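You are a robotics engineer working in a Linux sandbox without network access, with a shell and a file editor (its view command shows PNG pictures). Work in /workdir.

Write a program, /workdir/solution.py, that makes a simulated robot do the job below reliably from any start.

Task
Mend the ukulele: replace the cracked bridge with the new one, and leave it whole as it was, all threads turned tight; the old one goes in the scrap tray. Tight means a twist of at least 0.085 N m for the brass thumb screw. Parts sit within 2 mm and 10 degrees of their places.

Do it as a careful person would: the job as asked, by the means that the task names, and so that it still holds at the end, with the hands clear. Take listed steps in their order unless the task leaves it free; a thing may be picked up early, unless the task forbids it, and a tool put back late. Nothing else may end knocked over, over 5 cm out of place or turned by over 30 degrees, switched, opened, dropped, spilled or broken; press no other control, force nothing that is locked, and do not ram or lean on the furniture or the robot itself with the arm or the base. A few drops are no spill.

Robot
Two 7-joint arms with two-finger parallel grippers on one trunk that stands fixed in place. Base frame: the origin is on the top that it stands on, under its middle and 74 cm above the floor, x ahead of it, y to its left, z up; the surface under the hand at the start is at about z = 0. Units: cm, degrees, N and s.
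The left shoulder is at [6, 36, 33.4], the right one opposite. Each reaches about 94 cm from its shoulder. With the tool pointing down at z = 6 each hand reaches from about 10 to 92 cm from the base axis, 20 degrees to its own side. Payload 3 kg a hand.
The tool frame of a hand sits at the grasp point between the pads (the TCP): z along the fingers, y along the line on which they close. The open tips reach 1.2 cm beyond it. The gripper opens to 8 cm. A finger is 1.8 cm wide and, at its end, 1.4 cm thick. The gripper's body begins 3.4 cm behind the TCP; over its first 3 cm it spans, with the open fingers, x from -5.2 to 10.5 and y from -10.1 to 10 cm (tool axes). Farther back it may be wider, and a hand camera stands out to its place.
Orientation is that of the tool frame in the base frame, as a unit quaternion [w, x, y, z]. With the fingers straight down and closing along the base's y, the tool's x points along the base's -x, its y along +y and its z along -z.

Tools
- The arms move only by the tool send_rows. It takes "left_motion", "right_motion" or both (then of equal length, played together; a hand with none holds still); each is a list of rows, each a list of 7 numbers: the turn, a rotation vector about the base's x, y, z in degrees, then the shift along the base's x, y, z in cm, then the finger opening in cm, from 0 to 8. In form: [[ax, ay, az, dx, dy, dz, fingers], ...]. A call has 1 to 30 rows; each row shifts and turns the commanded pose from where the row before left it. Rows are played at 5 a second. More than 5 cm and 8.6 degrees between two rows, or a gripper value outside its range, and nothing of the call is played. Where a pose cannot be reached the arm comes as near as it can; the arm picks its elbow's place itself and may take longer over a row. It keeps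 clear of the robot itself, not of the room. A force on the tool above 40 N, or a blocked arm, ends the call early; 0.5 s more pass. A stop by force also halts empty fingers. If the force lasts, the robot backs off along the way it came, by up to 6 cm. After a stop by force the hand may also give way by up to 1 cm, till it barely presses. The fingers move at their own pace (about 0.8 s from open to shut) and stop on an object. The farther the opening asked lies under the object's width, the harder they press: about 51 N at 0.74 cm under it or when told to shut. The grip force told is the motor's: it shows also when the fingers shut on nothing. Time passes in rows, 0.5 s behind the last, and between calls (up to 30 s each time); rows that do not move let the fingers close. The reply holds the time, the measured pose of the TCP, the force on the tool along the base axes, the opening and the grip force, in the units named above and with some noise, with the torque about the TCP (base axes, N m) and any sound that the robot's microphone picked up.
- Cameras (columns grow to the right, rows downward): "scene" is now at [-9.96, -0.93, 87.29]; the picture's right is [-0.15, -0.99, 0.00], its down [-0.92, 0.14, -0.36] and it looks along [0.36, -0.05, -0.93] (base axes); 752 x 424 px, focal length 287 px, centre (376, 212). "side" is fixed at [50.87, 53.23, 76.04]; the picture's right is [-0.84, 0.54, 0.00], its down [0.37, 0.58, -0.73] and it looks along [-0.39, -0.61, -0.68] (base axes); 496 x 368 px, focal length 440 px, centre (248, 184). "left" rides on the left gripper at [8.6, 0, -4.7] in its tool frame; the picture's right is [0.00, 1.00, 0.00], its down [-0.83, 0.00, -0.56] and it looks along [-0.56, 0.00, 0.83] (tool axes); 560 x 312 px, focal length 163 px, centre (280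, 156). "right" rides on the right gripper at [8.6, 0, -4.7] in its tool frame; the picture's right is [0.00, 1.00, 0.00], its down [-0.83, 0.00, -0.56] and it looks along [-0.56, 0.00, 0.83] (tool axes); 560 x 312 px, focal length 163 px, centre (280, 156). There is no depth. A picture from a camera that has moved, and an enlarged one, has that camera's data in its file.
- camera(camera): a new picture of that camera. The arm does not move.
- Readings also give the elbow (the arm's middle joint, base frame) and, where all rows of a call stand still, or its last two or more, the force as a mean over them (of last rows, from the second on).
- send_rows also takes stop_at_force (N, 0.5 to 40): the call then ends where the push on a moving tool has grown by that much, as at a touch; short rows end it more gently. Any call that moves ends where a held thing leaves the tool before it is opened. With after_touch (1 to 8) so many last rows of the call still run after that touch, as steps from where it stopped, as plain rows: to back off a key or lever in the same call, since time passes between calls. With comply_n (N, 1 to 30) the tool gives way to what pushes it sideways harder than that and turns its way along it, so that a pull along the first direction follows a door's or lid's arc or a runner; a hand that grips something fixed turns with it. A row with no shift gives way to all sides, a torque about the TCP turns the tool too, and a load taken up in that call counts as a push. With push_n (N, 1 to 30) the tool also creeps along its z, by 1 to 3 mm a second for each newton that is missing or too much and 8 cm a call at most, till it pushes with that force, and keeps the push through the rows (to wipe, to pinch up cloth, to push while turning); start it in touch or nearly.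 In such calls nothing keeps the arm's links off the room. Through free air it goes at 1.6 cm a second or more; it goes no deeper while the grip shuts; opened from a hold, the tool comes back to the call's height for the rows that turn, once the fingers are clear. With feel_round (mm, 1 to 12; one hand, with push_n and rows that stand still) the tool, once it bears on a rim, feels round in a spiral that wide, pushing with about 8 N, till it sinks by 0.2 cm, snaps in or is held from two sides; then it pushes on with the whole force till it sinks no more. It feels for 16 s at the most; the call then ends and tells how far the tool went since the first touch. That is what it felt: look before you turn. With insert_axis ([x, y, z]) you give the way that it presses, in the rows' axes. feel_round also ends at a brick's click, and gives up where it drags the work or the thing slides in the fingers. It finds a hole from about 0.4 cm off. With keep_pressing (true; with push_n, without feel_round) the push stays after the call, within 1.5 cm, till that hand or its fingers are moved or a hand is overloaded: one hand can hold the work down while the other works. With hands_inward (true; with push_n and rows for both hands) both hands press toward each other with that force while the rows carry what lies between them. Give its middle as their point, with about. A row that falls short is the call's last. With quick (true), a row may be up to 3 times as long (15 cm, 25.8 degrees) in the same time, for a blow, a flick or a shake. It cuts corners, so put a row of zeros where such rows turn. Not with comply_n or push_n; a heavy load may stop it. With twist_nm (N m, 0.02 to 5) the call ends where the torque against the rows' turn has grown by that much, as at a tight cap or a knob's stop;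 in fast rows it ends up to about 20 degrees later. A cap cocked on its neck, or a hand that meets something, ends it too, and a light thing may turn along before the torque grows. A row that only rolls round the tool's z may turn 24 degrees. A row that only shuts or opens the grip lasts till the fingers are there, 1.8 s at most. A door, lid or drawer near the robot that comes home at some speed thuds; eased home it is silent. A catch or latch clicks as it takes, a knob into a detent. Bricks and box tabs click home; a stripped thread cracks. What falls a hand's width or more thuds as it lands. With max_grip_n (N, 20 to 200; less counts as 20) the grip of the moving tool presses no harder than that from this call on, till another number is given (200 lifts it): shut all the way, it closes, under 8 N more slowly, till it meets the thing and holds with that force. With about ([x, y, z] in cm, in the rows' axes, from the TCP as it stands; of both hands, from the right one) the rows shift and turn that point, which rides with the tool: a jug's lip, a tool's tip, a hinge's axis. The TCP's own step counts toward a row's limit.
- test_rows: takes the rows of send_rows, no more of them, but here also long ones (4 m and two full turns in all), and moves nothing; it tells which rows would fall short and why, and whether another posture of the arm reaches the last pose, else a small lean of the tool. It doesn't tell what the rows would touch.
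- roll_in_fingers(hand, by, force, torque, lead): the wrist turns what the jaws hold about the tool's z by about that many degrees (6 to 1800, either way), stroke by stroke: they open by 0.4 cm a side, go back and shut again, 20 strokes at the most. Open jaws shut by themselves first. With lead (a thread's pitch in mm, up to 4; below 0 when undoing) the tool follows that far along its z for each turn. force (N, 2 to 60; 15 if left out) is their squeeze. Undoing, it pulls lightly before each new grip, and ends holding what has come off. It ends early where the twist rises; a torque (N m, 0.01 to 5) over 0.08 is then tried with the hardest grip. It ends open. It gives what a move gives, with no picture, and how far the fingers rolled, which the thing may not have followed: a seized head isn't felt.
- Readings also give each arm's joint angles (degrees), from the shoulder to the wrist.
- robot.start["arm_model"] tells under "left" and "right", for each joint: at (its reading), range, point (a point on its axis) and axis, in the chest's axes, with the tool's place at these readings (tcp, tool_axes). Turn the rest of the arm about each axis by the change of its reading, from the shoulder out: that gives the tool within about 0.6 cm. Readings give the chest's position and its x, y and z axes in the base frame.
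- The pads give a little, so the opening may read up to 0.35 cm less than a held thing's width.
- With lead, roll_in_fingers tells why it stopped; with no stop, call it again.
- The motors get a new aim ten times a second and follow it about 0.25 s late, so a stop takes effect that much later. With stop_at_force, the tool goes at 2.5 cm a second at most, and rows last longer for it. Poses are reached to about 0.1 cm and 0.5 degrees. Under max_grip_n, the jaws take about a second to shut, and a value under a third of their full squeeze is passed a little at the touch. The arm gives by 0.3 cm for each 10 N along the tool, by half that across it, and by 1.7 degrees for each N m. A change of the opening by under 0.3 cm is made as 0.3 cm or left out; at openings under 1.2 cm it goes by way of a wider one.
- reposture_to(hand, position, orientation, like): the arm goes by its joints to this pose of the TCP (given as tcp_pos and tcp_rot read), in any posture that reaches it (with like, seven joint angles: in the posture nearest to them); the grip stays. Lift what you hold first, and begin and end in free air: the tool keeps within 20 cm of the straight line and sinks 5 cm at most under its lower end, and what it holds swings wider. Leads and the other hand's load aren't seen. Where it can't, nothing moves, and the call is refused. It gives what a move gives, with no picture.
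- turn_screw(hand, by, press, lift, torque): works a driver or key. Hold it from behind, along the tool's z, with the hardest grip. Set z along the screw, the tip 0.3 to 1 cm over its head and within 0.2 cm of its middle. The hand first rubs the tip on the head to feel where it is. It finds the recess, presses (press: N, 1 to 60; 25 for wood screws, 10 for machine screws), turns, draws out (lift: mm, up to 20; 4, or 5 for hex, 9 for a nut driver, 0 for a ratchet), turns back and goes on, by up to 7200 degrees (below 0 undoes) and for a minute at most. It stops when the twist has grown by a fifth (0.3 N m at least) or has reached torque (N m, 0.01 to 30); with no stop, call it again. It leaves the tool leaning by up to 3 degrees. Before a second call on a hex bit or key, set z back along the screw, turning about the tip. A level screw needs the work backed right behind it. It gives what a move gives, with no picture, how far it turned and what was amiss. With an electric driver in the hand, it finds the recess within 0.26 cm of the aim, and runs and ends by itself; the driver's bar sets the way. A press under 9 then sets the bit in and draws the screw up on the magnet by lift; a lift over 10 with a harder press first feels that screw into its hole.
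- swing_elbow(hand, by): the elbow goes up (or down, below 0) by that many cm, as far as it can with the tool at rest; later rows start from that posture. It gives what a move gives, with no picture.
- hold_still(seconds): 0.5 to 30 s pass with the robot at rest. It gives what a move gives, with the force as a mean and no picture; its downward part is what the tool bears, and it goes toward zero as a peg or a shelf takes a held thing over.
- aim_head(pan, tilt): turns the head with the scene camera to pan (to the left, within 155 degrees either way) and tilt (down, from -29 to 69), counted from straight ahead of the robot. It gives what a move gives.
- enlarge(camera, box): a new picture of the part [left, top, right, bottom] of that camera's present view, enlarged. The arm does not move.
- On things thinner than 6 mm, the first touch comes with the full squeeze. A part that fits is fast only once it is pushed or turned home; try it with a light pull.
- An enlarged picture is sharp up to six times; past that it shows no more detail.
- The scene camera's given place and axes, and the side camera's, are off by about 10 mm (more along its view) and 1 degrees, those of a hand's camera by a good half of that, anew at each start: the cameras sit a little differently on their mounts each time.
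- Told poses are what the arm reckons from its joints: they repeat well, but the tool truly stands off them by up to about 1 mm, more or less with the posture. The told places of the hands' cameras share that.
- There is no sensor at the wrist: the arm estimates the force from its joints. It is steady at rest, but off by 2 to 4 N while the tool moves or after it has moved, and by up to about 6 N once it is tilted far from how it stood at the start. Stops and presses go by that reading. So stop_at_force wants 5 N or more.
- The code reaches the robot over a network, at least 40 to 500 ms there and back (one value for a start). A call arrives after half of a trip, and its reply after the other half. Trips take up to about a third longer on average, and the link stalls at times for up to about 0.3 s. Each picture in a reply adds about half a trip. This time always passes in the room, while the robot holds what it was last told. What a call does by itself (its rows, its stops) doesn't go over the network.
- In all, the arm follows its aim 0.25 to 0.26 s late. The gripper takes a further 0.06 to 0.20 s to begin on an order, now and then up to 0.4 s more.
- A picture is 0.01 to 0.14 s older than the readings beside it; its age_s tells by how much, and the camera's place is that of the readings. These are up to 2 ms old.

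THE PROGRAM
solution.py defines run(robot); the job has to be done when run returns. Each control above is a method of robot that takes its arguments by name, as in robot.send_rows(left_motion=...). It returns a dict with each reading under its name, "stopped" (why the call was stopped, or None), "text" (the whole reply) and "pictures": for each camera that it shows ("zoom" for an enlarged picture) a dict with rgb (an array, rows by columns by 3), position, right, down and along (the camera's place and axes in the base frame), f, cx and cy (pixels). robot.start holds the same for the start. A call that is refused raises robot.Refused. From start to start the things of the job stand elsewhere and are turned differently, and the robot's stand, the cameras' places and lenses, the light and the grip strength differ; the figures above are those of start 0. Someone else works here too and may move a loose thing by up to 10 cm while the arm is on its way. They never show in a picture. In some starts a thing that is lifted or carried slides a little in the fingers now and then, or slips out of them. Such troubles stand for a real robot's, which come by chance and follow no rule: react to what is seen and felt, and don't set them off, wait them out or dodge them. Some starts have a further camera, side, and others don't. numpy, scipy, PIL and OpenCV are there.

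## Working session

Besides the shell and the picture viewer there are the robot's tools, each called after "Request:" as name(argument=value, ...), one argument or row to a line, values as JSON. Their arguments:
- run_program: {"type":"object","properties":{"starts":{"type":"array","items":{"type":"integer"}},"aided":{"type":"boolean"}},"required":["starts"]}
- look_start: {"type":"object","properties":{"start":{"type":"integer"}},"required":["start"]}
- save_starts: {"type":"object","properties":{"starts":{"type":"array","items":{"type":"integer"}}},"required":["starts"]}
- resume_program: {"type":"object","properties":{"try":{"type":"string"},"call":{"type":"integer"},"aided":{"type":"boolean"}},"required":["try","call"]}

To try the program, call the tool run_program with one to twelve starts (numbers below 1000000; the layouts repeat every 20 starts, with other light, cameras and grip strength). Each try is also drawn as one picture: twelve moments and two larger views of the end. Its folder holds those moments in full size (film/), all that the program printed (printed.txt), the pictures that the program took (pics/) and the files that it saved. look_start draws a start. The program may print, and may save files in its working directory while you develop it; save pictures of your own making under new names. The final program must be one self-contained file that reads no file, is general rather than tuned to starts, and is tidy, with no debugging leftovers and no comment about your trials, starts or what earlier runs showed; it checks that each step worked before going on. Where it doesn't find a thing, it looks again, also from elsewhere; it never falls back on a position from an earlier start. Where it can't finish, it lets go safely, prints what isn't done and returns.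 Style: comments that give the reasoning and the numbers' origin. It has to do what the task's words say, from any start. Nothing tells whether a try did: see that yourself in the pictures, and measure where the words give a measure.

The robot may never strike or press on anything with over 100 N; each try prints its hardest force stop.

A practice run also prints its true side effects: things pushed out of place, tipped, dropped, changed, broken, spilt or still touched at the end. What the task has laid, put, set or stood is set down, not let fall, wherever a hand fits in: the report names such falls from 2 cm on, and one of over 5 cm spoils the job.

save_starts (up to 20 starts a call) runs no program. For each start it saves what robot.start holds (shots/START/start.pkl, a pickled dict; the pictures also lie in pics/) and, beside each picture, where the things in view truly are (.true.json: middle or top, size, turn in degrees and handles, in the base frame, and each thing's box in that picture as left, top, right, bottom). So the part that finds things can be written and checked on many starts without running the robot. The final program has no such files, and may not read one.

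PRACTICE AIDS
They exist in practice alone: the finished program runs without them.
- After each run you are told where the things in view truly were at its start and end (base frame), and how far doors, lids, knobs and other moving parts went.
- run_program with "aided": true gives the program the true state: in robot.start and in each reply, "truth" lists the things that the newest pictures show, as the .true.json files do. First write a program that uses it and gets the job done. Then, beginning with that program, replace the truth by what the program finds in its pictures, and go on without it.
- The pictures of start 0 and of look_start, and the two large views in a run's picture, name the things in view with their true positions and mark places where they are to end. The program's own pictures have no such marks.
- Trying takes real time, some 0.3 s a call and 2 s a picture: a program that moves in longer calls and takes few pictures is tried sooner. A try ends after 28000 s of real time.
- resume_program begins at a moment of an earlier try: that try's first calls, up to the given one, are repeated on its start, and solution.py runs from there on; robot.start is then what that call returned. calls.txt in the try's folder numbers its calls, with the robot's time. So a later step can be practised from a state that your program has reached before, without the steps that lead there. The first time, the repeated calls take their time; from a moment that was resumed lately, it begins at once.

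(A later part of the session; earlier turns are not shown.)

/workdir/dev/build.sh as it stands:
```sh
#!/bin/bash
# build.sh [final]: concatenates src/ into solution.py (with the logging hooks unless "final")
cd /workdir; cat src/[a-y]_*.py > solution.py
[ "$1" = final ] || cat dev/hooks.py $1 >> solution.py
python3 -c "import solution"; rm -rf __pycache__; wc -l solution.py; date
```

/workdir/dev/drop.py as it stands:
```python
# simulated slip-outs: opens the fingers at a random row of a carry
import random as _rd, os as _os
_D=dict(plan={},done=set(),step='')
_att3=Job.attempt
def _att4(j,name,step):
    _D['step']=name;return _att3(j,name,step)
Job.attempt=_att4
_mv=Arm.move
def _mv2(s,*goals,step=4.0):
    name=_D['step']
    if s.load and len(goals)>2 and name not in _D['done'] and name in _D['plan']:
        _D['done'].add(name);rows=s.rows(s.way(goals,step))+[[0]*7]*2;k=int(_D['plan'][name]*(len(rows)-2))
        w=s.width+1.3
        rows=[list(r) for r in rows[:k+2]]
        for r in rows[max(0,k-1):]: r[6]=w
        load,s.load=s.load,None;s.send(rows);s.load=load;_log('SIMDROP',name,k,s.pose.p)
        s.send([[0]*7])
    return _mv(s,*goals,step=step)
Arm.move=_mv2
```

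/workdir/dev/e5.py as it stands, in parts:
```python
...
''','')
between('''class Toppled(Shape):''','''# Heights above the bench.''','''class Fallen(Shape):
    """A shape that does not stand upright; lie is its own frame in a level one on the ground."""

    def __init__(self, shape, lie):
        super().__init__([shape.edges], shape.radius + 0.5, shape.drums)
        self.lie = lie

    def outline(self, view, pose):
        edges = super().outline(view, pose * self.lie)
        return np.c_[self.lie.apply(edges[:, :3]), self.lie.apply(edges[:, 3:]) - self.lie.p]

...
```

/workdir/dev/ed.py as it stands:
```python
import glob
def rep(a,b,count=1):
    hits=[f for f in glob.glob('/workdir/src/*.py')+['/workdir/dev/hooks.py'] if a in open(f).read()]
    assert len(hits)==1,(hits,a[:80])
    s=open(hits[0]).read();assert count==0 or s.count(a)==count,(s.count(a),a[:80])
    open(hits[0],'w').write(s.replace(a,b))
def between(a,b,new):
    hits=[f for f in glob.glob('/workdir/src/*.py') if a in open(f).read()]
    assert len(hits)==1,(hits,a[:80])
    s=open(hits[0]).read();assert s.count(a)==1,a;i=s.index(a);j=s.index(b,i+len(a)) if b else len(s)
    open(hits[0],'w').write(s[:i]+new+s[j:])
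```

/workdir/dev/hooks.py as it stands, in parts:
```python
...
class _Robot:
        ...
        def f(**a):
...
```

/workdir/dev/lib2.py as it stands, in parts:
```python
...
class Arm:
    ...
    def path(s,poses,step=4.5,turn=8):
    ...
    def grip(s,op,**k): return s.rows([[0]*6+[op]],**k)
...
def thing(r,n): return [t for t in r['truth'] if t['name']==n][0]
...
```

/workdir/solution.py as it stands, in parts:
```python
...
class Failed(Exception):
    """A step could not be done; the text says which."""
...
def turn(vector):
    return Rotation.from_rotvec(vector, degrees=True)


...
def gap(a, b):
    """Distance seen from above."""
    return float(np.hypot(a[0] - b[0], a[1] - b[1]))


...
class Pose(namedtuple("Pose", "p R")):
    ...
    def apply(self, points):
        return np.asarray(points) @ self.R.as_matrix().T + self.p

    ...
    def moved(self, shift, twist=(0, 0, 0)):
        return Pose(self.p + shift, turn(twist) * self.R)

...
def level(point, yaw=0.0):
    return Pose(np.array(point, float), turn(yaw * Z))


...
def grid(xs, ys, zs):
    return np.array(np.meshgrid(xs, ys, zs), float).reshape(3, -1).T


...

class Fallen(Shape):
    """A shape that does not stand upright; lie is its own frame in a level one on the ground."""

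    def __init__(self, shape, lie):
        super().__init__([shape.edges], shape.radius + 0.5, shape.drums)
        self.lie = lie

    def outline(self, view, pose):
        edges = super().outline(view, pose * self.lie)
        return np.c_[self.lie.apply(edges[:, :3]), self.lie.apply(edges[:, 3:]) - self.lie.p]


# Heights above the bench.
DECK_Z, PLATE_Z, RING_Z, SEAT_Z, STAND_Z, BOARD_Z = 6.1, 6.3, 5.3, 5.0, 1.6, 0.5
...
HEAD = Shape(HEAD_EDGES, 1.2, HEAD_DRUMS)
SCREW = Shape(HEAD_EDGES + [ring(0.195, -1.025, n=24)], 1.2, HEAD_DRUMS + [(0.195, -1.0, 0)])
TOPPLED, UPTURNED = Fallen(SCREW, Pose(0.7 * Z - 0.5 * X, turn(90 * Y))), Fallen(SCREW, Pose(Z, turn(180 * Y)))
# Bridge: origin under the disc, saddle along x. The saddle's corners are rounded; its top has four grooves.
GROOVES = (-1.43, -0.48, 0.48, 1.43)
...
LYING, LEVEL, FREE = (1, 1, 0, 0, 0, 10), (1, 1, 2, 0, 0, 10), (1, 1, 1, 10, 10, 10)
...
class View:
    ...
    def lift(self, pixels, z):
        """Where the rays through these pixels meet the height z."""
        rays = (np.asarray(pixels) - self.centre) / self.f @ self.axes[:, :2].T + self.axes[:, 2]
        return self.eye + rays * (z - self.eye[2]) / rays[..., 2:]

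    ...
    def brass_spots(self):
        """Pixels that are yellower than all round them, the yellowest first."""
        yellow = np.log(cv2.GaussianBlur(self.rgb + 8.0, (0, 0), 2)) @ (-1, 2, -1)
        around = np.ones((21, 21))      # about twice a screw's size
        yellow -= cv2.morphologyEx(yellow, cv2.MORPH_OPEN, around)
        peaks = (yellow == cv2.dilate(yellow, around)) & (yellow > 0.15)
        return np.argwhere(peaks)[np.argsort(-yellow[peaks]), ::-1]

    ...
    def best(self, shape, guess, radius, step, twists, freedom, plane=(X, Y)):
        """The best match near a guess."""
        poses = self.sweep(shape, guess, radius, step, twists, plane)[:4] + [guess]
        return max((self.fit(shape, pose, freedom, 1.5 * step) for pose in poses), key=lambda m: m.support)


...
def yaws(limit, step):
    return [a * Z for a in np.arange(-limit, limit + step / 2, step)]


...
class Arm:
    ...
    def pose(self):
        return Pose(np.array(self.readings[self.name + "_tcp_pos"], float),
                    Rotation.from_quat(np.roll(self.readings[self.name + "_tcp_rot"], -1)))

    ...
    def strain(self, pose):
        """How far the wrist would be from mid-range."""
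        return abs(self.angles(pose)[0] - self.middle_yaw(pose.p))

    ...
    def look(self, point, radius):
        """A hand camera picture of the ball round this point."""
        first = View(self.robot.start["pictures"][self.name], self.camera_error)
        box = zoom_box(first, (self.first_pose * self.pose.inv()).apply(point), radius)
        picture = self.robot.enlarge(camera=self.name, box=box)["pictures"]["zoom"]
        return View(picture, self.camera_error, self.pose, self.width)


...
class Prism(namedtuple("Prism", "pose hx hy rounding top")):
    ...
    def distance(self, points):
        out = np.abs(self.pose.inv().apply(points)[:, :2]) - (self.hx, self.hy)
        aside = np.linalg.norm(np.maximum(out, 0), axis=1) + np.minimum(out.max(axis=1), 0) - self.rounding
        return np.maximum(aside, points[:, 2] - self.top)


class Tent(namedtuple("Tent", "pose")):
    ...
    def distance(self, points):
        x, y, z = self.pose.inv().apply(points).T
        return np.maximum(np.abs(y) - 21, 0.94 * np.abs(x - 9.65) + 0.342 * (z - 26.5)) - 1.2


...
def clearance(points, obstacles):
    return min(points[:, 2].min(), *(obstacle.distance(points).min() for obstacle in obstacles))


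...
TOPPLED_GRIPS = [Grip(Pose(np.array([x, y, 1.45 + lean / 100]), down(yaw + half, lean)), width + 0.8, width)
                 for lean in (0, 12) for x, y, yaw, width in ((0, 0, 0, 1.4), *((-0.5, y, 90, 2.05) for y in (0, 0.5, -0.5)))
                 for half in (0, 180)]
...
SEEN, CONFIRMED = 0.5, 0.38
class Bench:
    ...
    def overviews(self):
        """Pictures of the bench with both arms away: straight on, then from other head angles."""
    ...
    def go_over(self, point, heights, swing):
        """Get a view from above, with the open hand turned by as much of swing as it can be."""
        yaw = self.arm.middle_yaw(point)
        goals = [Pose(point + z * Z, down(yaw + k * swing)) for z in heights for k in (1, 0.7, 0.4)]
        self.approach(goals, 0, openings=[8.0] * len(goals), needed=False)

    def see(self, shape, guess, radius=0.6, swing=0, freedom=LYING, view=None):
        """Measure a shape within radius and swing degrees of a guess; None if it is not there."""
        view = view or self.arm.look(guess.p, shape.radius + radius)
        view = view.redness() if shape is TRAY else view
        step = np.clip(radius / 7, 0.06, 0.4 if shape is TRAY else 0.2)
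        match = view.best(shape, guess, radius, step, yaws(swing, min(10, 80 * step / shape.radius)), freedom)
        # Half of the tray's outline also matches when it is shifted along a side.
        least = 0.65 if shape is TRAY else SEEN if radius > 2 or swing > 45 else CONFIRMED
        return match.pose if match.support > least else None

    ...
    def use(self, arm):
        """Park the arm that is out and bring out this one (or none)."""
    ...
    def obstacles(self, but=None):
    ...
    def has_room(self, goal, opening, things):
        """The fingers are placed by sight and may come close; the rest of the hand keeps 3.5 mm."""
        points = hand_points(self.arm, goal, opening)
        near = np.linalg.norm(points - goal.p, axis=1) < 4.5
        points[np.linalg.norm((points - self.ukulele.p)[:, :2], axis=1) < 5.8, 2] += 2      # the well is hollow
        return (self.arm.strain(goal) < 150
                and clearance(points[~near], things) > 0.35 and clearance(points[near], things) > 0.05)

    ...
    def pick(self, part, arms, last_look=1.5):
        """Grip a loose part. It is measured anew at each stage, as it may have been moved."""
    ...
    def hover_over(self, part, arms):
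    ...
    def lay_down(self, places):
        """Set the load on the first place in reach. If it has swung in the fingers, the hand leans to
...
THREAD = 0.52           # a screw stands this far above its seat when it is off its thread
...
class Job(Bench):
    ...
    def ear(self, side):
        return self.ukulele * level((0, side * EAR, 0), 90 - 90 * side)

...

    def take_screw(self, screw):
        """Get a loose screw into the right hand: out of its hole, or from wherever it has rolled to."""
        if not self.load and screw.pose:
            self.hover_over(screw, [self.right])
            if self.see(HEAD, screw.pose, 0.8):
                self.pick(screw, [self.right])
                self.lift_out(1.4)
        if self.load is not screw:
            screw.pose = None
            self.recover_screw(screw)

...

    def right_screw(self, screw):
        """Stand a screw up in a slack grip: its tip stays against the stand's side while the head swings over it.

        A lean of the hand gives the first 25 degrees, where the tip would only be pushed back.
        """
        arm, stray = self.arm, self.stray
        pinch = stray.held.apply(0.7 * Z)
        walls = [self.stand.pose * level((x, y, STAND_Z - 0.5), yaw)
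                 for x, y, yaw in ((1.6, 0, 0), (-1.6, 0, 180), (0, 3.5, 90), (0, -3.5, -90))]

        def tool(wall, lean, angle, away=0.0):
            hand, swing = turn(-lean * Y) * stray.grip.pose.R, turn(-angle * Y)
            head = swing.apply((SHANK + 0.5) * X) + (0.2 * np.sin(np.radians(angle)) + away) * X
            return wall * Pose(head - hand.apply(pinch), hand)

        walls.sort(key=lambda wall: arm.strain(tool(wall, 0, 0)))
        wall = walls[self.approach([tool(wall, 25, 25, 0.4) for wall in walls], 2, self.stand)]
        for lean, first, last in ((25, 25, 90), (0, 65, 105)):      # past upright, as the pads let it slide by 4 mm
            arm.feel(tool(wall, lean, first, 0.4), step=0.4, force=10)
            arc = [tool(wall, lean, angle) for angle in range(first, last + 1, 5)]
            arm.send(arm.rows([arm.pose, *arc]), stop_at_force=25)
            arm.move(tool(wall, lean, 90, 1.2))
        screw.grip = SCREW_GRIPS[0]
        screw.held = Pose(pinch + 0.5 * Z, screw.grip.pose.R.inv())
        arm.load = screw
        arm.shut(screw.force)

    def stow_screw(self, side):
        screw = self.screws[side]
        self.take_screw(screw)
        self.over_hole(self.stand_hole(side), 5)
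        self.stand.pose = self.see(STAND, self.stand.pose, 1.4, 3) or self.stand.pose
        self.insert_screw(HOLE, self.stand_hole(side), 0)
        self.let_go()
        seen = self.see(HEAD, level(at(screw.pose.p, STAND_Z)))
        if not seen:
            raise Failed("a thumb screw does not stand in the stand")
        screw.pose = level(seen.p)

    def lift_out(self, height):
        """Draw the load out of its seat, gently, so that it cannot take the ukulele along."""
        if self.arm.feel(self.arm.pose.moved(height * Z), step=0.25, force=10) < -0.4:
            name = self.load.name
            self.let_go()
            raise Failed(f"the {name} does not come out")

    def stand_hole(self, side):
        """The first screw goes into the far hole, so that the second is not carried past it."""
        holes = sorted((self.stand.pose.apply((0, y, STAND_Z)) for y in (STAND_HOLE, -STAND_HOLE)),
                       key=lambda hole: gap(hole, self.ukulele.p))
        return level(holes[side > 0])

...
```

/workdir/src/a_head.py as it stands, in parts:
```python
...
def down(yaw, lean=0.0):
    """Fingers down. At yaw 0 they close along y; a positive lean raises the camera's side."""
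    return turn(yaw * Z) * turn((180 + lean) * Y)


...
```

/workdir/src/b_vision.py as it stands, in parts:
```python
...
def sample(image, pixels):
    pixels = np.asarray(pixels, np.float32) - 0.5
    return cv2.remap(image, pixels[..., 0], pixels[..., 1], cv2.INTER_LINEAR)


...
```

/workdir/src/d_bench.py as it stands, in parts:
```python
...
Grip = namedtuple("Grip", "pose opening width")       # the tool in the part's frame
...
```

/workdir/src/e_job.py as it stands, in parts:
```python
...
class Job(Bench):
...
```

Request:
run_program(
  starts=[120,121,122,124,125,128,129,131],
  aided=true,
)

```text
start 120: the program ran to its end; ended at 1089 s after 590 calls; force stops 0; side effects: none; picture: runs/034_start120/film.png
truly, at the start (base frame, cm): new bridge middle [32.1, 17.3, 0.8], turned -45.0 degrees; cover plate middle [22.0, -2.0, 6.6], turned -90.0 degrees; brass thumb screw middle [22.0, 5.3, 6.2], turned -90.0 degrees; brass thumb screw middle [22.0, -9.3, 6.2], turned -90.0 degrees; cracked bridge middle [22.0, -2.0, 5.8], turned -90.0 degrees; scrap tray top [14.0, -25.5, 0.4], turned 90.0 degrees; resonator leaflet middle [50.5, -17.6, 13.3], turned -95.0 degrees; polish bottle middle [27.5, -53.5, 4.1], turned -90.0 degrees; resonator ukulele middle [22.0, -17.7, 3.9], turned -90.0 degrees
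truly, at the end (base frame, cm): new bridge middle [32.1, 17.3, 0.8], turned -45.0 degrees; cover plate middle [22.0, -1.9, 6.6], turned -90.0 degrees; brass thumb screw middle [15.7, 19.1, 2.7], turned -34.0 degrees; brass thumb screw middle [22.0, -9.2, 6.2], turned -90.0 degrees; cracked bridge middle [22.0, -1.8, 5.8], turned -90.0 degrees; scrap tray top [14.0, -25.5, 0.4], turned 90.0 degrees
Could not stow0: the thumb screw has slipped out of the fingers
Could not fetch0: the thumb screw has slipped out of the fingers
Could not stow1: the thumb screw has slipped out of the fingers
Could not stow1: a fallen thumb screw is not in sight
Could not stow1: a fallen thumb screw is not in sight
Could not stow1: a fallen thumb screw is not in sight
Not done: stow1; fetch1; unthread; stow2

start 121: the program ran to its end; ended at 1117 s after 483 calls; force stops 0; side effects: none; picture: runs/034_start121/film.png
truly, at the start (base frame, cm): new bridge middle [42.0, 22.9, 0.8], turned -127.0 degrees; cover plate middle [32.0, -2.0, 6.6], turned -90.0 degrees; brass thumb screw middle [32.0, 5.3, 6.2], turned -90.0 degrees; brass thumb screw middle [32.0, -9.3, 6.2], turned -90.0 degrees; cracked bridge middle [32.0, -2.0, 5.8], turned -90.0 degrees; scrap tray top [24.0, -25.5, 0.4], turned 90.0 degrees; resonator leaflet middle [60.8, -18.1, 13.3], turned -88.0 degrees; polish bottle middle [37.5, -53.5, 4.1], turned -90.0 degrees; black screw coil middle [42.5, 39.0, 0.6], turned -90.0 degrees; scrap tray middle [24.0, -25.5, 1.1], turned -90.0 degrees; resonator ukulele middle [32.0, -17.7, 3.9], turned -90.0 degrees; oil vial middle [31.0, -54.5, 3.0], turned -90.0 degrees; pickup leaflet middle [62.9, 50.0, 13.3], turned -90.0 degrees; duster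 middle [53.9, -64.3, 2.5], its own corners [[55.1, -54.6, 0.1], [50.9, -63.3, 0.1], [53.8, -70.9, 0.1], [52.7, -60.4, 4.2]], 16% lying open; open nickel cover middle [43.0, 50.0, 0.9], turned -90.0 degrees; blue wax tin middle [32.5, -62.0, 1.5], turned -90.0 degrees
truly, at the end (base frame, cm): new bridge middle [42.0, 22.9, 0.8], turned -127.0 degrees; cover plate middle [32.0, -2.1, 6.6], turned -90.0 degrees; brass thumb screw middle [26.1, 18.5, 1.6], turned 151.0 degrees; brass thumb screw middle [32.0, -9.4, 6.2], turned -90.0 degrees; cracked bridge middle [32.0, -2.1, 5.8], turned -90.0 degrees; scrap tray top [24.0, -25.5, 0.4], turned 90.0 degrees
Could not stow0: the thumb screw has slipped out of the fingers
Could not stow0: a fallen thumb screw cannot be stood up
Could not stow0: a fallen thumb screw cannot be stood up
Could not stow0: a fallen thumb screw cannot be stood up
Not done: stow0; fetch0; unthread; stow1; fetch1; unthread; stow2

start 122: the program ran to its end; ended at 495 s after 259 calls; force stops 0; side effects: none; picture: runs/034_start122/film.png
truly, at the start (base frame, cm): new bridge middle [42.8, 21.3, 0.8], turned 93.0 degrees; cover plate middle [32.0, -2.0, 6.6], turned -90.0 degrees; brass thumb screw middle [32.0, 5.3, 6.2], turned -90.0 degrees; brass thumb screw middle [32.0, -9.3, 6.2], turned -90.0 degrees; cracked bridge middle [32.0, -2.0, 5.8], turned -90.0 degrees; scrap tray top [24.0, -25.5, 0.4], turned 90.0 degrees; resonator leaflet middle [60.0, -17.9, 13.3], turned -98.0 degrees; black screw coil middle [42.5, 39.0, 0.6], turned -90.0 degrees; pickup leaflet middle [62.9, 50.0, 13.3], turned -90.0 degrees; resonator ukulele middle [32.0, -17.7, 3.9], turned -90.0 degrees; open nickel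 cover middle [43.0, 50.0, 0.9], turned -90.0 degrees; polish bottle middle [37.5, -53.5, 4.1], turned -90.0 degrees; pickup base plate middle [34.1, 48.7, 2.4], turned -90.0 degrees
truly, at the end (base frame, cm): new bridge middle [42.8, 21.3, 0.8], turned 93.0 degrees; cover plate middle [31.9, -1.9, 6.6], turned -89.0 degrees; brass thumb screw middle [29.1, 11.7, 0.7], turned 95.0 degrees; brass thumb screw middle [32.0, -9.2, 6.2], turned -89.0 degrees; cracked bridge middle [31.9, -1.9, 5.8], turned -89.0 degrees; scrap tray top [24.0, -25.5, 0.4], turned 90.0 degrees
Could not stow0: the thumb screw has slipped out of the fingers
Could not fetch0: the thumb screw has slipped out of the fingers
Could not stow1: the thumb screw has slipped out of the fingers
Could not stow1: the fallen thumb screw is not where it was
Could not stow1: the fallen thumb screw is not where it was
Could not stow1: the fallen thumb screw is not where it was
Not done: stow1; fetch1; unthread; stow2

start 124: the program ran to its end; ended at 323 s after 147 calls; force stops 0; side effects: none; picture: runs/034_start124/film.png
truly, at the start (base frame, cm): new bridge middle [33.8, 16.3, 0.8], turned -15.0 degrees; cover plate middle [32.0, -2.0, 6.6], turned -90.0 degrees; brass thumb screw middle [32.0, 5.3, 6.2], turned -90.0 degrees; brass thumb screw middle [32.0, -9.3, 6.2], turned -90.0 degrees; cracked bridge middle [32.0, -2.0, 5.8], turned -90.0 degrees; scrap tray top [24.0, -25.5, 0.4], turned 90.0 degrees; resonator leaflet middle [53.8, -2.1, 13.3], turned -88.0 degrees; resonator ukulele middle [32.0, -17.7, 3.9], turned -90.0 degrees; scrap tray middle [24.0, -25.5, 1.1], turned -90.0 degrees; polish bottle middle [37.5, -53.5, 4.1], turned -90.0 degrees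; black screw coil middle [42.5, 39.0, 0.6], turned -90.0 degrees; oil vial middle [31.0, -54.5, 3.0], turned -90.0 degrees; pickup leaflet middle [62.9, 50.0, 13.3], turned -90.0 degrees
truly, at the end (base frame, cm): new bridge middle [33.8, 16.3, 0.8], turned -15.0 degrees; cover plate middle [31.9, -1.9, 6.6], turned -89.0 degrees; brass thumb screw middle [28.7, 15.3, 0.7], turned 177.0 degrees; brass thumb screw middle [32.0, -9.2, 6.2], turned -89.0 degrees; cracked bridge middle [31.9, -1.9, 5.8], turned -89.0 degrees; scrap tray top [24.0, -25.5, 0.4], turned 90.0 degrees
Could not stow0: the thumb screw has slipped out of the fingers
Could not stow0: no hand can get at the fallen thumb screw
Could not stow0: no hand can get at the fallen thumb screw
Could not stow0: no hand can get at the fallen thumb screw
Not done: stow0; fetch0; unthread; stow1; fetch1; unthread; stow2

start 125: the program ran to its end; ended at 380 s after 335 calls; force stops 0; side effects: none; picture: runs/034_start125/film.png
truly, at the start (base frame, cm): new bridge middle [35.9, 13.6, 0.8], turned -12.0 degrees; cover plate middle [22.0, -2.0, 6.6], turned -90.0 degrees; brass thumb screw middle [22.0, 5.3, 6.2], turned -90.0 degrees; brass thumb screw middle [22.0, -9.3, 6.2], turned -90.0 degrees; cracked bridge middle [22.0, -2.0, 5.8], turned -90.0 degrees; scrap tray top [14.0, -25.5, 0.4], turned 90.0 degrees; resonator leaflet middle [45.0, -17.3, 13.3], turned -87.0 degrees; duster middle [43.9, -64.3, 2.5], its own corners [[45.1, -54.6, 0.1], [40.9, -63.3, 0.1], [43.8, -70.9, 0.1], [42.7, -60.4, 4.2]], 16% lying open; polish bottle middle [27.5, -53.5, 4.1], turned -90.0 degrees; pickup leaflet middle [52.9, 50.0, 13.3], turned -90.0 degrees
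truly, at the end (base frame, cm): new bridge middle [35.9, 13.6, 0.8], turned -12.0 degrees; cover plate middle [22.0, -2.0, 6.6], turned -90.0 degrees; brass thumb screw middle [14.9, 22.5, 0.7], turned 157.0 degrees; brass thumb screw middle [22.0, -9.3, 6.2], turned -90.0 degrees; cracked bridge middle [22.0, -2.0, 5.8], turned -90.0 degrees; scrap tray top [14.0, -25.5, 0.4], turned 90.0 degrees
Could not stow0: the thumb screw has slipped out of the fingers
Could not stow0: no hand can get at the fallen thumb screw
Could not stow0: no hand can get at the fallen thumb screw
Could not stow0: no hand can get at the fallen thumb screw
Not done: stow0; fetch0; unthread; stow1; fetch1; unthread; stow2

start 128: the program ran to its end; ended at 326 s after 153 calls; force stops 0; side effects: none; picture: runs/034_start128/film.png
truly, at the start (base frame, cm): new bridge middle [33.9, 12.9, 0.8], turned -128.0 degrees; cover plate middle [32.0, -2.0, 6.6], turned -90.0 degrees; brass thumb screw middle [32.0, 5.3, 6.2], turned -90.0 degrees; brass thumb screw middle [32.0, -9.3, 6.2], turned -90.0 degrees; cracked bridge middle [32.0, -2.0, 5.8], turned -90.0 degrees; scrap tray top [24.0, -25.5, 0.4], turned 90.0 degrees; resonator leaflet middle [61.6, -0.2, 13.3], turned -92.0 degrees; polish bottle middle [37.5, -53.5, 4.1], turned -90.0 degrees; duster middle [53.9, -64.3, 2.5], its own corners [[55.1, -54.6, 0.1], [50.9, -63.3, 0.1], [53.8, -70.9, 0.1], [52.7, -60.4, 4.2]], 16% lying open; oil vial middle [31.0, -54.5, 3.0], turned -90.0 degrees; blue wax tin middle [32.5, -62.0, 1.5], turned -90.0 degrees; scrap tray middle [24.0, -25.5, 1.1], turned -90.0 degrees; resonator ukulele middle [32.0, -17.7, 3.9], turned -90.0 degrees
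truly, at the end (base frame, cm): new bridge middle [33.9, 12.9, 0.8], turned -128.0 degrees; cover plate middle [31.9, -2.0, 6.6], turned -90.0 degrees; brass thumb screw middle [50.6, 21.1, 0.7], turned -3.0 degrees; brass thumb screw middle [32.0, -9.3, 6.2], turned -89.0 degrees; cracked bridge middle [31.9, -2.0, 5.8], turned -90.0 degrees; scrap tray top [24.0, -25.5, 0.4], turned 90.0 degrees
Could not stow0: the thumb screw has slipped out of the fingers
Could not stow0: no hand can get at the fallen thumb screw
Could not stow0: no hand can get at the fallen thumb screw
Could not stow0: no hand can get at the fallen thumb screw
Not done: stow0; fetch0; unthread; stow1; fetch1; unthread; stow2

start 129: the program ran to its end; ended at 556 s after 305 calls; force stops 0; side effects: none; picture: runs/034_start129/film.png
truly, at the start (base frame, cm): new bridge middle [29.3, 23.1, 0.8], turned -155.0 degrees; cover plate middle [27.0, -2.0, 6.6], turned -90.0 degrees; brass thumb screw middle [27.0, 5.3, 6.2], turned -90.0 degrees; brass thumb screw middle [27.0, -9.3, 6.2], turned -90.0 degrees; cracked bridge middle [27.0, -2.0, 5.8], turned -90.0 degrees; scrap tray top [19.0, -25.5, 0.4], turned 90.0 degrees; resonator leaflet middle [54.8, 0.1, 13.3], turned -83.0 degrees; polish bottle middle [32.5, -53.5, 4.1], turned -90.0 degrees; duster middle [48.9, -64.3, 2.5], its own corners [[50.1, -54.6, 0.1], [45.9, -63.3, 0.1], [48.8, -70.9, 0.1], [47.7, -60.4, 4.2]], 16% lying open; pickup leaflet middle [57.9, 50.0, 13.3], turned -90.0 degrees
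truly, at the end (base frame, cm): new bridge middle [29.3, 23.1, 0.8], turned -155.0 degrees; cover plate middle [27.0, -2.0, 6.6], turned -90.0 degrees; brass thumb screw middle [28.5, 9.5, 1.3], turned -179.0 degrees; brass thumb screw middle [27.0, -9.3, 6.2], turned -90.0 degrees; cracked bridge middle [27.0, -2.0, 5.8], turned -90.0 degrees; scrap tray top [19.0, -25.5, 0.4], turned 90.0 degrees
Could not stow0: the thumb screw has slipped out of the fingers
Could not fetch0: the thumb screw has slipped out of the fingers
Could not fetch0: a fallen thumb screw is not in sight
Could not fetch0: a fallen thumb screw is not in sight
Could not fetch0: a fallen thumb screw is not in sight
Not done: fetch0; unthread; stow1; fetch1; unthread; stow2

start 131: the program ran to its end; ended at 407 s after 238 calls; force stops 0; side effects: none; picture: runs/034_start131/film.png
truly, at the start (base frame, cm): new bridge middle [42.0, 17.2, 0.8], turned 131.0 degrees; cover plate middle [27.0, 3.0, 6.6], turned -90.0 degrees; brass thumb screw middle [27.0, 10.3, 6.2], turned -90.0 degrees; brass thumb screw middle [27.0, -4.3, 6.2], turned -90.0 degrees; cracked bridge middle [27.0, 3.0, 5.8], turned -90.0 degrees; scrap tray top [19.0, -20.5, 0.4], turned 90.0 degrees; resonator leaflet middle [48.3, -10.5, 13.3], turned -92.0 degrees; black screw coil middle [37.5, 44.0, 0.6], turned -90.0 degrees; pickup leaflet middle [57.8, 55.0, 13.3], turned -90.0 degrees
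truly, at the end (base frame, cm): new bridge middle [42.0, 17.2, 0.8], turned 131.0 degrees; cover plate middle [26.9, 3.0, 6.6], turned -89.0 degrees; brass thumb screw middle [19.6, 27.7, 0.7], turned -178.0 degrees; brass thumb screw middle [27.0, -4.3, 6.2], turned -89.0 degrees; cracked bridge middle [26.9, 3.0, 5.8], turned -89.0 degrees; scrap tray top [19.0, -20.5, 0.4], turned 90.0 degrees
Could not stow0: the thumb screw has slipped out of the fingers
Could not fetch0: the thumb screw has slipped out of the fingers
Could not fetch0: no hand can get at the fallen thumb screw
Could not fetch0: no hand can get at the fallen thumb screw
Could not fetch0: no hand can get at the fallen thumb screw
Not done: fetch0; unthread; stow1; fetch1; unthread; stow2
```

```bash
cd /workdir && dev/build.sh > /dev/null; for r in 120 121 122 129 131; do echo "== $r"; grep -E "SIMDROP|== pick fallen|measure_load|STEP (stow|fetch)|XXXX" runs/034_start$r/log.txt | grep -v slipped | sed -E 's/array//g; s/ +/ /g' | cut -c1-100 | head -14; done
```

```text
== 120
210#67 #### STEP stow0
232#80 SIMDROP stow0 1 [18.6 11.89 13.03]
260#98 measure_load (([ 0.04, -0.01, 1.5 ]), ([ 0.01, -0.01, 0.36]))
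272#105 #### STEP fetch0
294#118 SIMDROP fetch0 1 [15.95 18.54 13. ]
320#135 measure_load (([-0.16, -0.02, 1.49]), ([0.01, 0.16, 0.72]))
344#145 #### STEP stow1
367#158 SIMDROP stow1 6 [15.93 18.5 8.05]
607#304 XXXX Failed('a fallen thumb screw is not in sight') ['stow_screw', 'take_screw', 'recover_sc
845#445 XXXX Failed('a fallen thumb screw is not in sight') ['stow_screw', 'take_screw', 'recover_sc
1078#586 XXXX Failed('a fallen thumb screw is not in sight') ['stow_screw', 'take_screw', 'recover_s
== 121
194#68 #### STEP stow0
212#81 SIMDROP stow0 5 [25.92 18.42 8.02]
501#215 XXXX Failed('a fallen thumb screw cannot be stood up') ['stow_screw', 'take_screw', 'recover
807#348 XXXX Failed('a fallen thumb screw cannot be stood up') ['stow_screw', 'take_screw', 'recover
1103#478 XXXX Failed('a fallen thumb screw cannot be stood up') ['stow_screw', 'take_screw', 'recove
== 122
191#67 #### STEP stow0
209#80 SIMDROP stow0 1 [28.84 11.83 12.97]
230#98 measure_load (([0.01, 0.02, 1.38]), ([0. , 0.16, 2.48]))
242#107 #### STEP fetch0
260#120 SIMDROP fetch0 7 [31.99 5.26 10.23]
320#153 == pick fallen thumb screw cpu40
351#170 measure_load (([-0.4 , 0.01, 1.35]), ([ 0.13, 4.18, -0. ]))
356#174 measure_load (([-0.46, 0.01, 1.35]), ([0.08, 4.18, 1.52]))
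380#186 #### STEP stow1
398#199 SIMDROP stow1 2 [27.42 15.25 12.98]
423#217 == pick fallen thumb screw cpu45
432#221 XXXX Failed('the fallen thumb screw is not where it was') ['stow_screw', 'take_screw', 'reco
450#234 == pick fallen thumb screw cpu49
459#238 XXXX Failed('the fallen thumb screw is not where it was') ['stow_screw', 'take_screw', 'reco
== 129
196#67 #### STEP stow0
214#80 SIMDROP stow0 1 [24.08 11.89 12.98]
236#98 measure_load (([ 0.08, -0.05, 1.45]), ([-0.14, 0.21, 1.83]))
247#106 #### STEP fetch0
265#119 SIMDROP fetch0 6 [27.1 5.3 10.27]
359#183 XXXX Failed('a fallen thumb screw is not in sight') ['fetch_screw', 'take_screw', 'recover_s
449#242 XXXX Failed('a fallen thumb screw is not in sight') ['fetch_screw', 'take_screw', 'recover_s
546#301 XXXX Failed('a fallen thumb screw is not in sight') ['fetch_screw', 'take_screw', 'recover_s
== 131
186#66 #### STEP stow0
204#79 SIMDROP stow0 1 [23.87 16.87 12.98]
227#97 measure_load (([0.03, 0.01, 1.4 ]), ([-0.12, 0.18, 1.98]))
242#108 #### STEP fetch0
260#121 SIMDROP fetch0 4 [25.46 13.68 13.01]
288#139 == pick fallen thumb screw cpu40
312#162 XXXX Failed('no hand can get at the fallen thumb screw') ['fetch_screw', 'take_screw', 'reco
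331#175 == pick fallen thumb screw cpu42
356#198 XXXX Failed('no hand can get at the fallen thumb screw') ['fetch_screw', 'take_screw', 'reco
374#211 == pick fallen thumb screw cpu44
399#234 XXXX Failed('no hand can get at the fallen thumb screw') ['fetch_screw', 'take_screw', 'reco
```

```bash
cd /workdir/dev && cat > e1.py <<'EOF'
from ed import *
between('''class Fallen(Shape):''','''# Heights above the bench.''','''class Toppled(Shape):
    """A screw on its side: origin on the ground under the middle of its head, shank along -x."""
    lie = Pose(0.7 * Z - 0.5 * X, turn(90 * Y))

    def outline(self, view, pose):
        edges = super().outline(view, pose * self.lie)
        return np.c_[self.lie.apply(edges[:, :3]), self.lie.apply(edges[:, 3:]) - self.lie.p]


''')
between('''TOPPLED, UPTURNED =''','''# Bridge: origin''','''TOPPLED = Toppled([SCREW.edges], 1.7, SCREW.drums)
''')
between('''    def take_screw(self, screw):''','''    def right_screw(self, screw):''','''    def take_screw(self, side):
        """Get a loose screw into the right hand. One that has slipped may stand in either of its holes."""
        screw = self.screws[side]
        for hole in (screw.pose, self.ear(side).moved(THREAD * Z), self.stand_hole(side)):
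            if hole and not self.load:
                screw.pose = level(hole.p)
                self.hover_over(screw, [self.right])
                if self.see(HEAD, screw.pose, 0.8):
                    self.pick(screw, [self.right])
                    self.lift_out(1.4)
        if self.load is not screw:
            screw.pose = None
            self.take_stray()
            self.right_screw(screw)

    def take_stray(self):
        """Get a toppled screw into an upright grip across its head, by way of an open place if need be."""
        stray, upright = self.stray, TOPPLED_GRIPS[:2]
        for _ in range(3):
            if not self.load:
                stray.pose = self.find_stray()
                self.pick(stray, [self.right, self.left], last_look=4.5)    # lower down, the ukulele may hide it
            if self.arm is self.right and any(stray.grip is grip for grip in upright):
                return
            things = self.obstacles()
            places = [level(spot, yaw) for spot in self.stand.pose.apply(grid((6, 9, -6, 12), (4, 1, -3), 0))
                      if all(thing.distance(spot[None]) > 1 for thing in things) for yaw in range(0, 360, 30)]
            self.lay_down([place for place in places for grip in upright if self.right.strain(place * grip.pose) < 90
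                           and self.has_room(place * grip.pose, 3.5, things)] + [stray.pose])
        raise Failed("a fallen thumb screw cannot be stood up")

    def find_stray(self):
        """Find a toppled screw: the head camera shows what is brass, the hand's whether that is it."""
        things, others = self.obstacles(), [screw.pose.p for screw in self.screws.values() if screw.pose]

        def on_ground(point, doubt):
            return abs(clearance(point[None], things)) < doubt and gap(point, self.ear(1).p) < 25

        for _, view in self.overviews():
            spots = [[view.lift(pixel, z + 0.7) - 0.7 * Z for z in (0, BOARD_Z, STAND_Z, DECK_Z, PLATE_Z)]
                     for pixel in view.brass_spots() if all(gap(view.lift(pixel, p[2] + 0.7), p) > 1.2 for p in others)]
            for spot in islice(filter(None, ([p for p in spot if on_ground(p, 0.8)] for spot in spots)), 3):
                self.use(self.right)
                for swing in (0, 110, -110):
                    self.go_over(spot[0], (13, 18), swing)
                    found = [self.right.look(p, 3.5).best(TOPPLED, level(p), 1.5, 0.1, yaws(180, 10), LYING)
                             for p in spot]
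                    match = max(found, key=lambda m: m.support * on_ground(m.pose.p, 0.3))
                    if match.support < 0.3 or not on_ground(match.pose.p, 0.3):
                        break
                    if match.support > SEEN:
                        return match.pose
        raise Failed("a fallen thumb screw is not in sight")

''')
rep('''        self.take_screw(screw)
''','''        self.take_screw(side)
''',2)
rep('''        step = np.clip(radius / 7,''','''        swing = 0 if shape is HEAD else swing
        step = np.clip(radius / 7,''')
EOF
python3 e1.py && cd .. && dev/build.sh final && awk 'length>120{print FILENAME": "FNR": "length}' solution.py; python3 -m pyflakes solution.py 2>&1 | head
```

```text
1491 solution.py
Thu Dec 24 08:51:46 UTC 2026
solution.py: 605: 125
python3.13: No module named pyflakes
```

```bash
cd /workdir && python3 - <<'EOF'
import sys; sys.path.insert(0,'dev')
from ed import *
between('''TOPPLED_GRIPS = [''','''# The strap is taken''','''TOPPLED_GRIPS = [Grip(Pose(np.array([x, y, 1.45 + lean / 100]), down(yaw + half, lean)), width + 0.8, width)
                 for lean in (0, 12)
                 for x, y, yaw, width in ((0, 0, 0, 1.4), (-0.5, 0.5, 90, 2.05), (-0.5, -0.5, 90, 2.05))
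                 for half in (0, 180)]
''')
EOF
cat > dev/x_partdrop.py <<'EOF'
def _steps(j,f=Job.steps):
    out=f(j)[:12];_rd.seed(_os.urandom(8))
    for n,_ in _rd.sample(out[8:12],3): _D['plan'][n]=_rd.choice([_rd.uniform(.15,.35),_rd.uniform(.75,1),1])
    return out
Job.steps=_steps
EOF
dev/build.sh "dev/drop.py dev/x_partdrop.py"
```

```text
1616 solution.py
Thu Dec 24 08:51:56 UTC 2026
```

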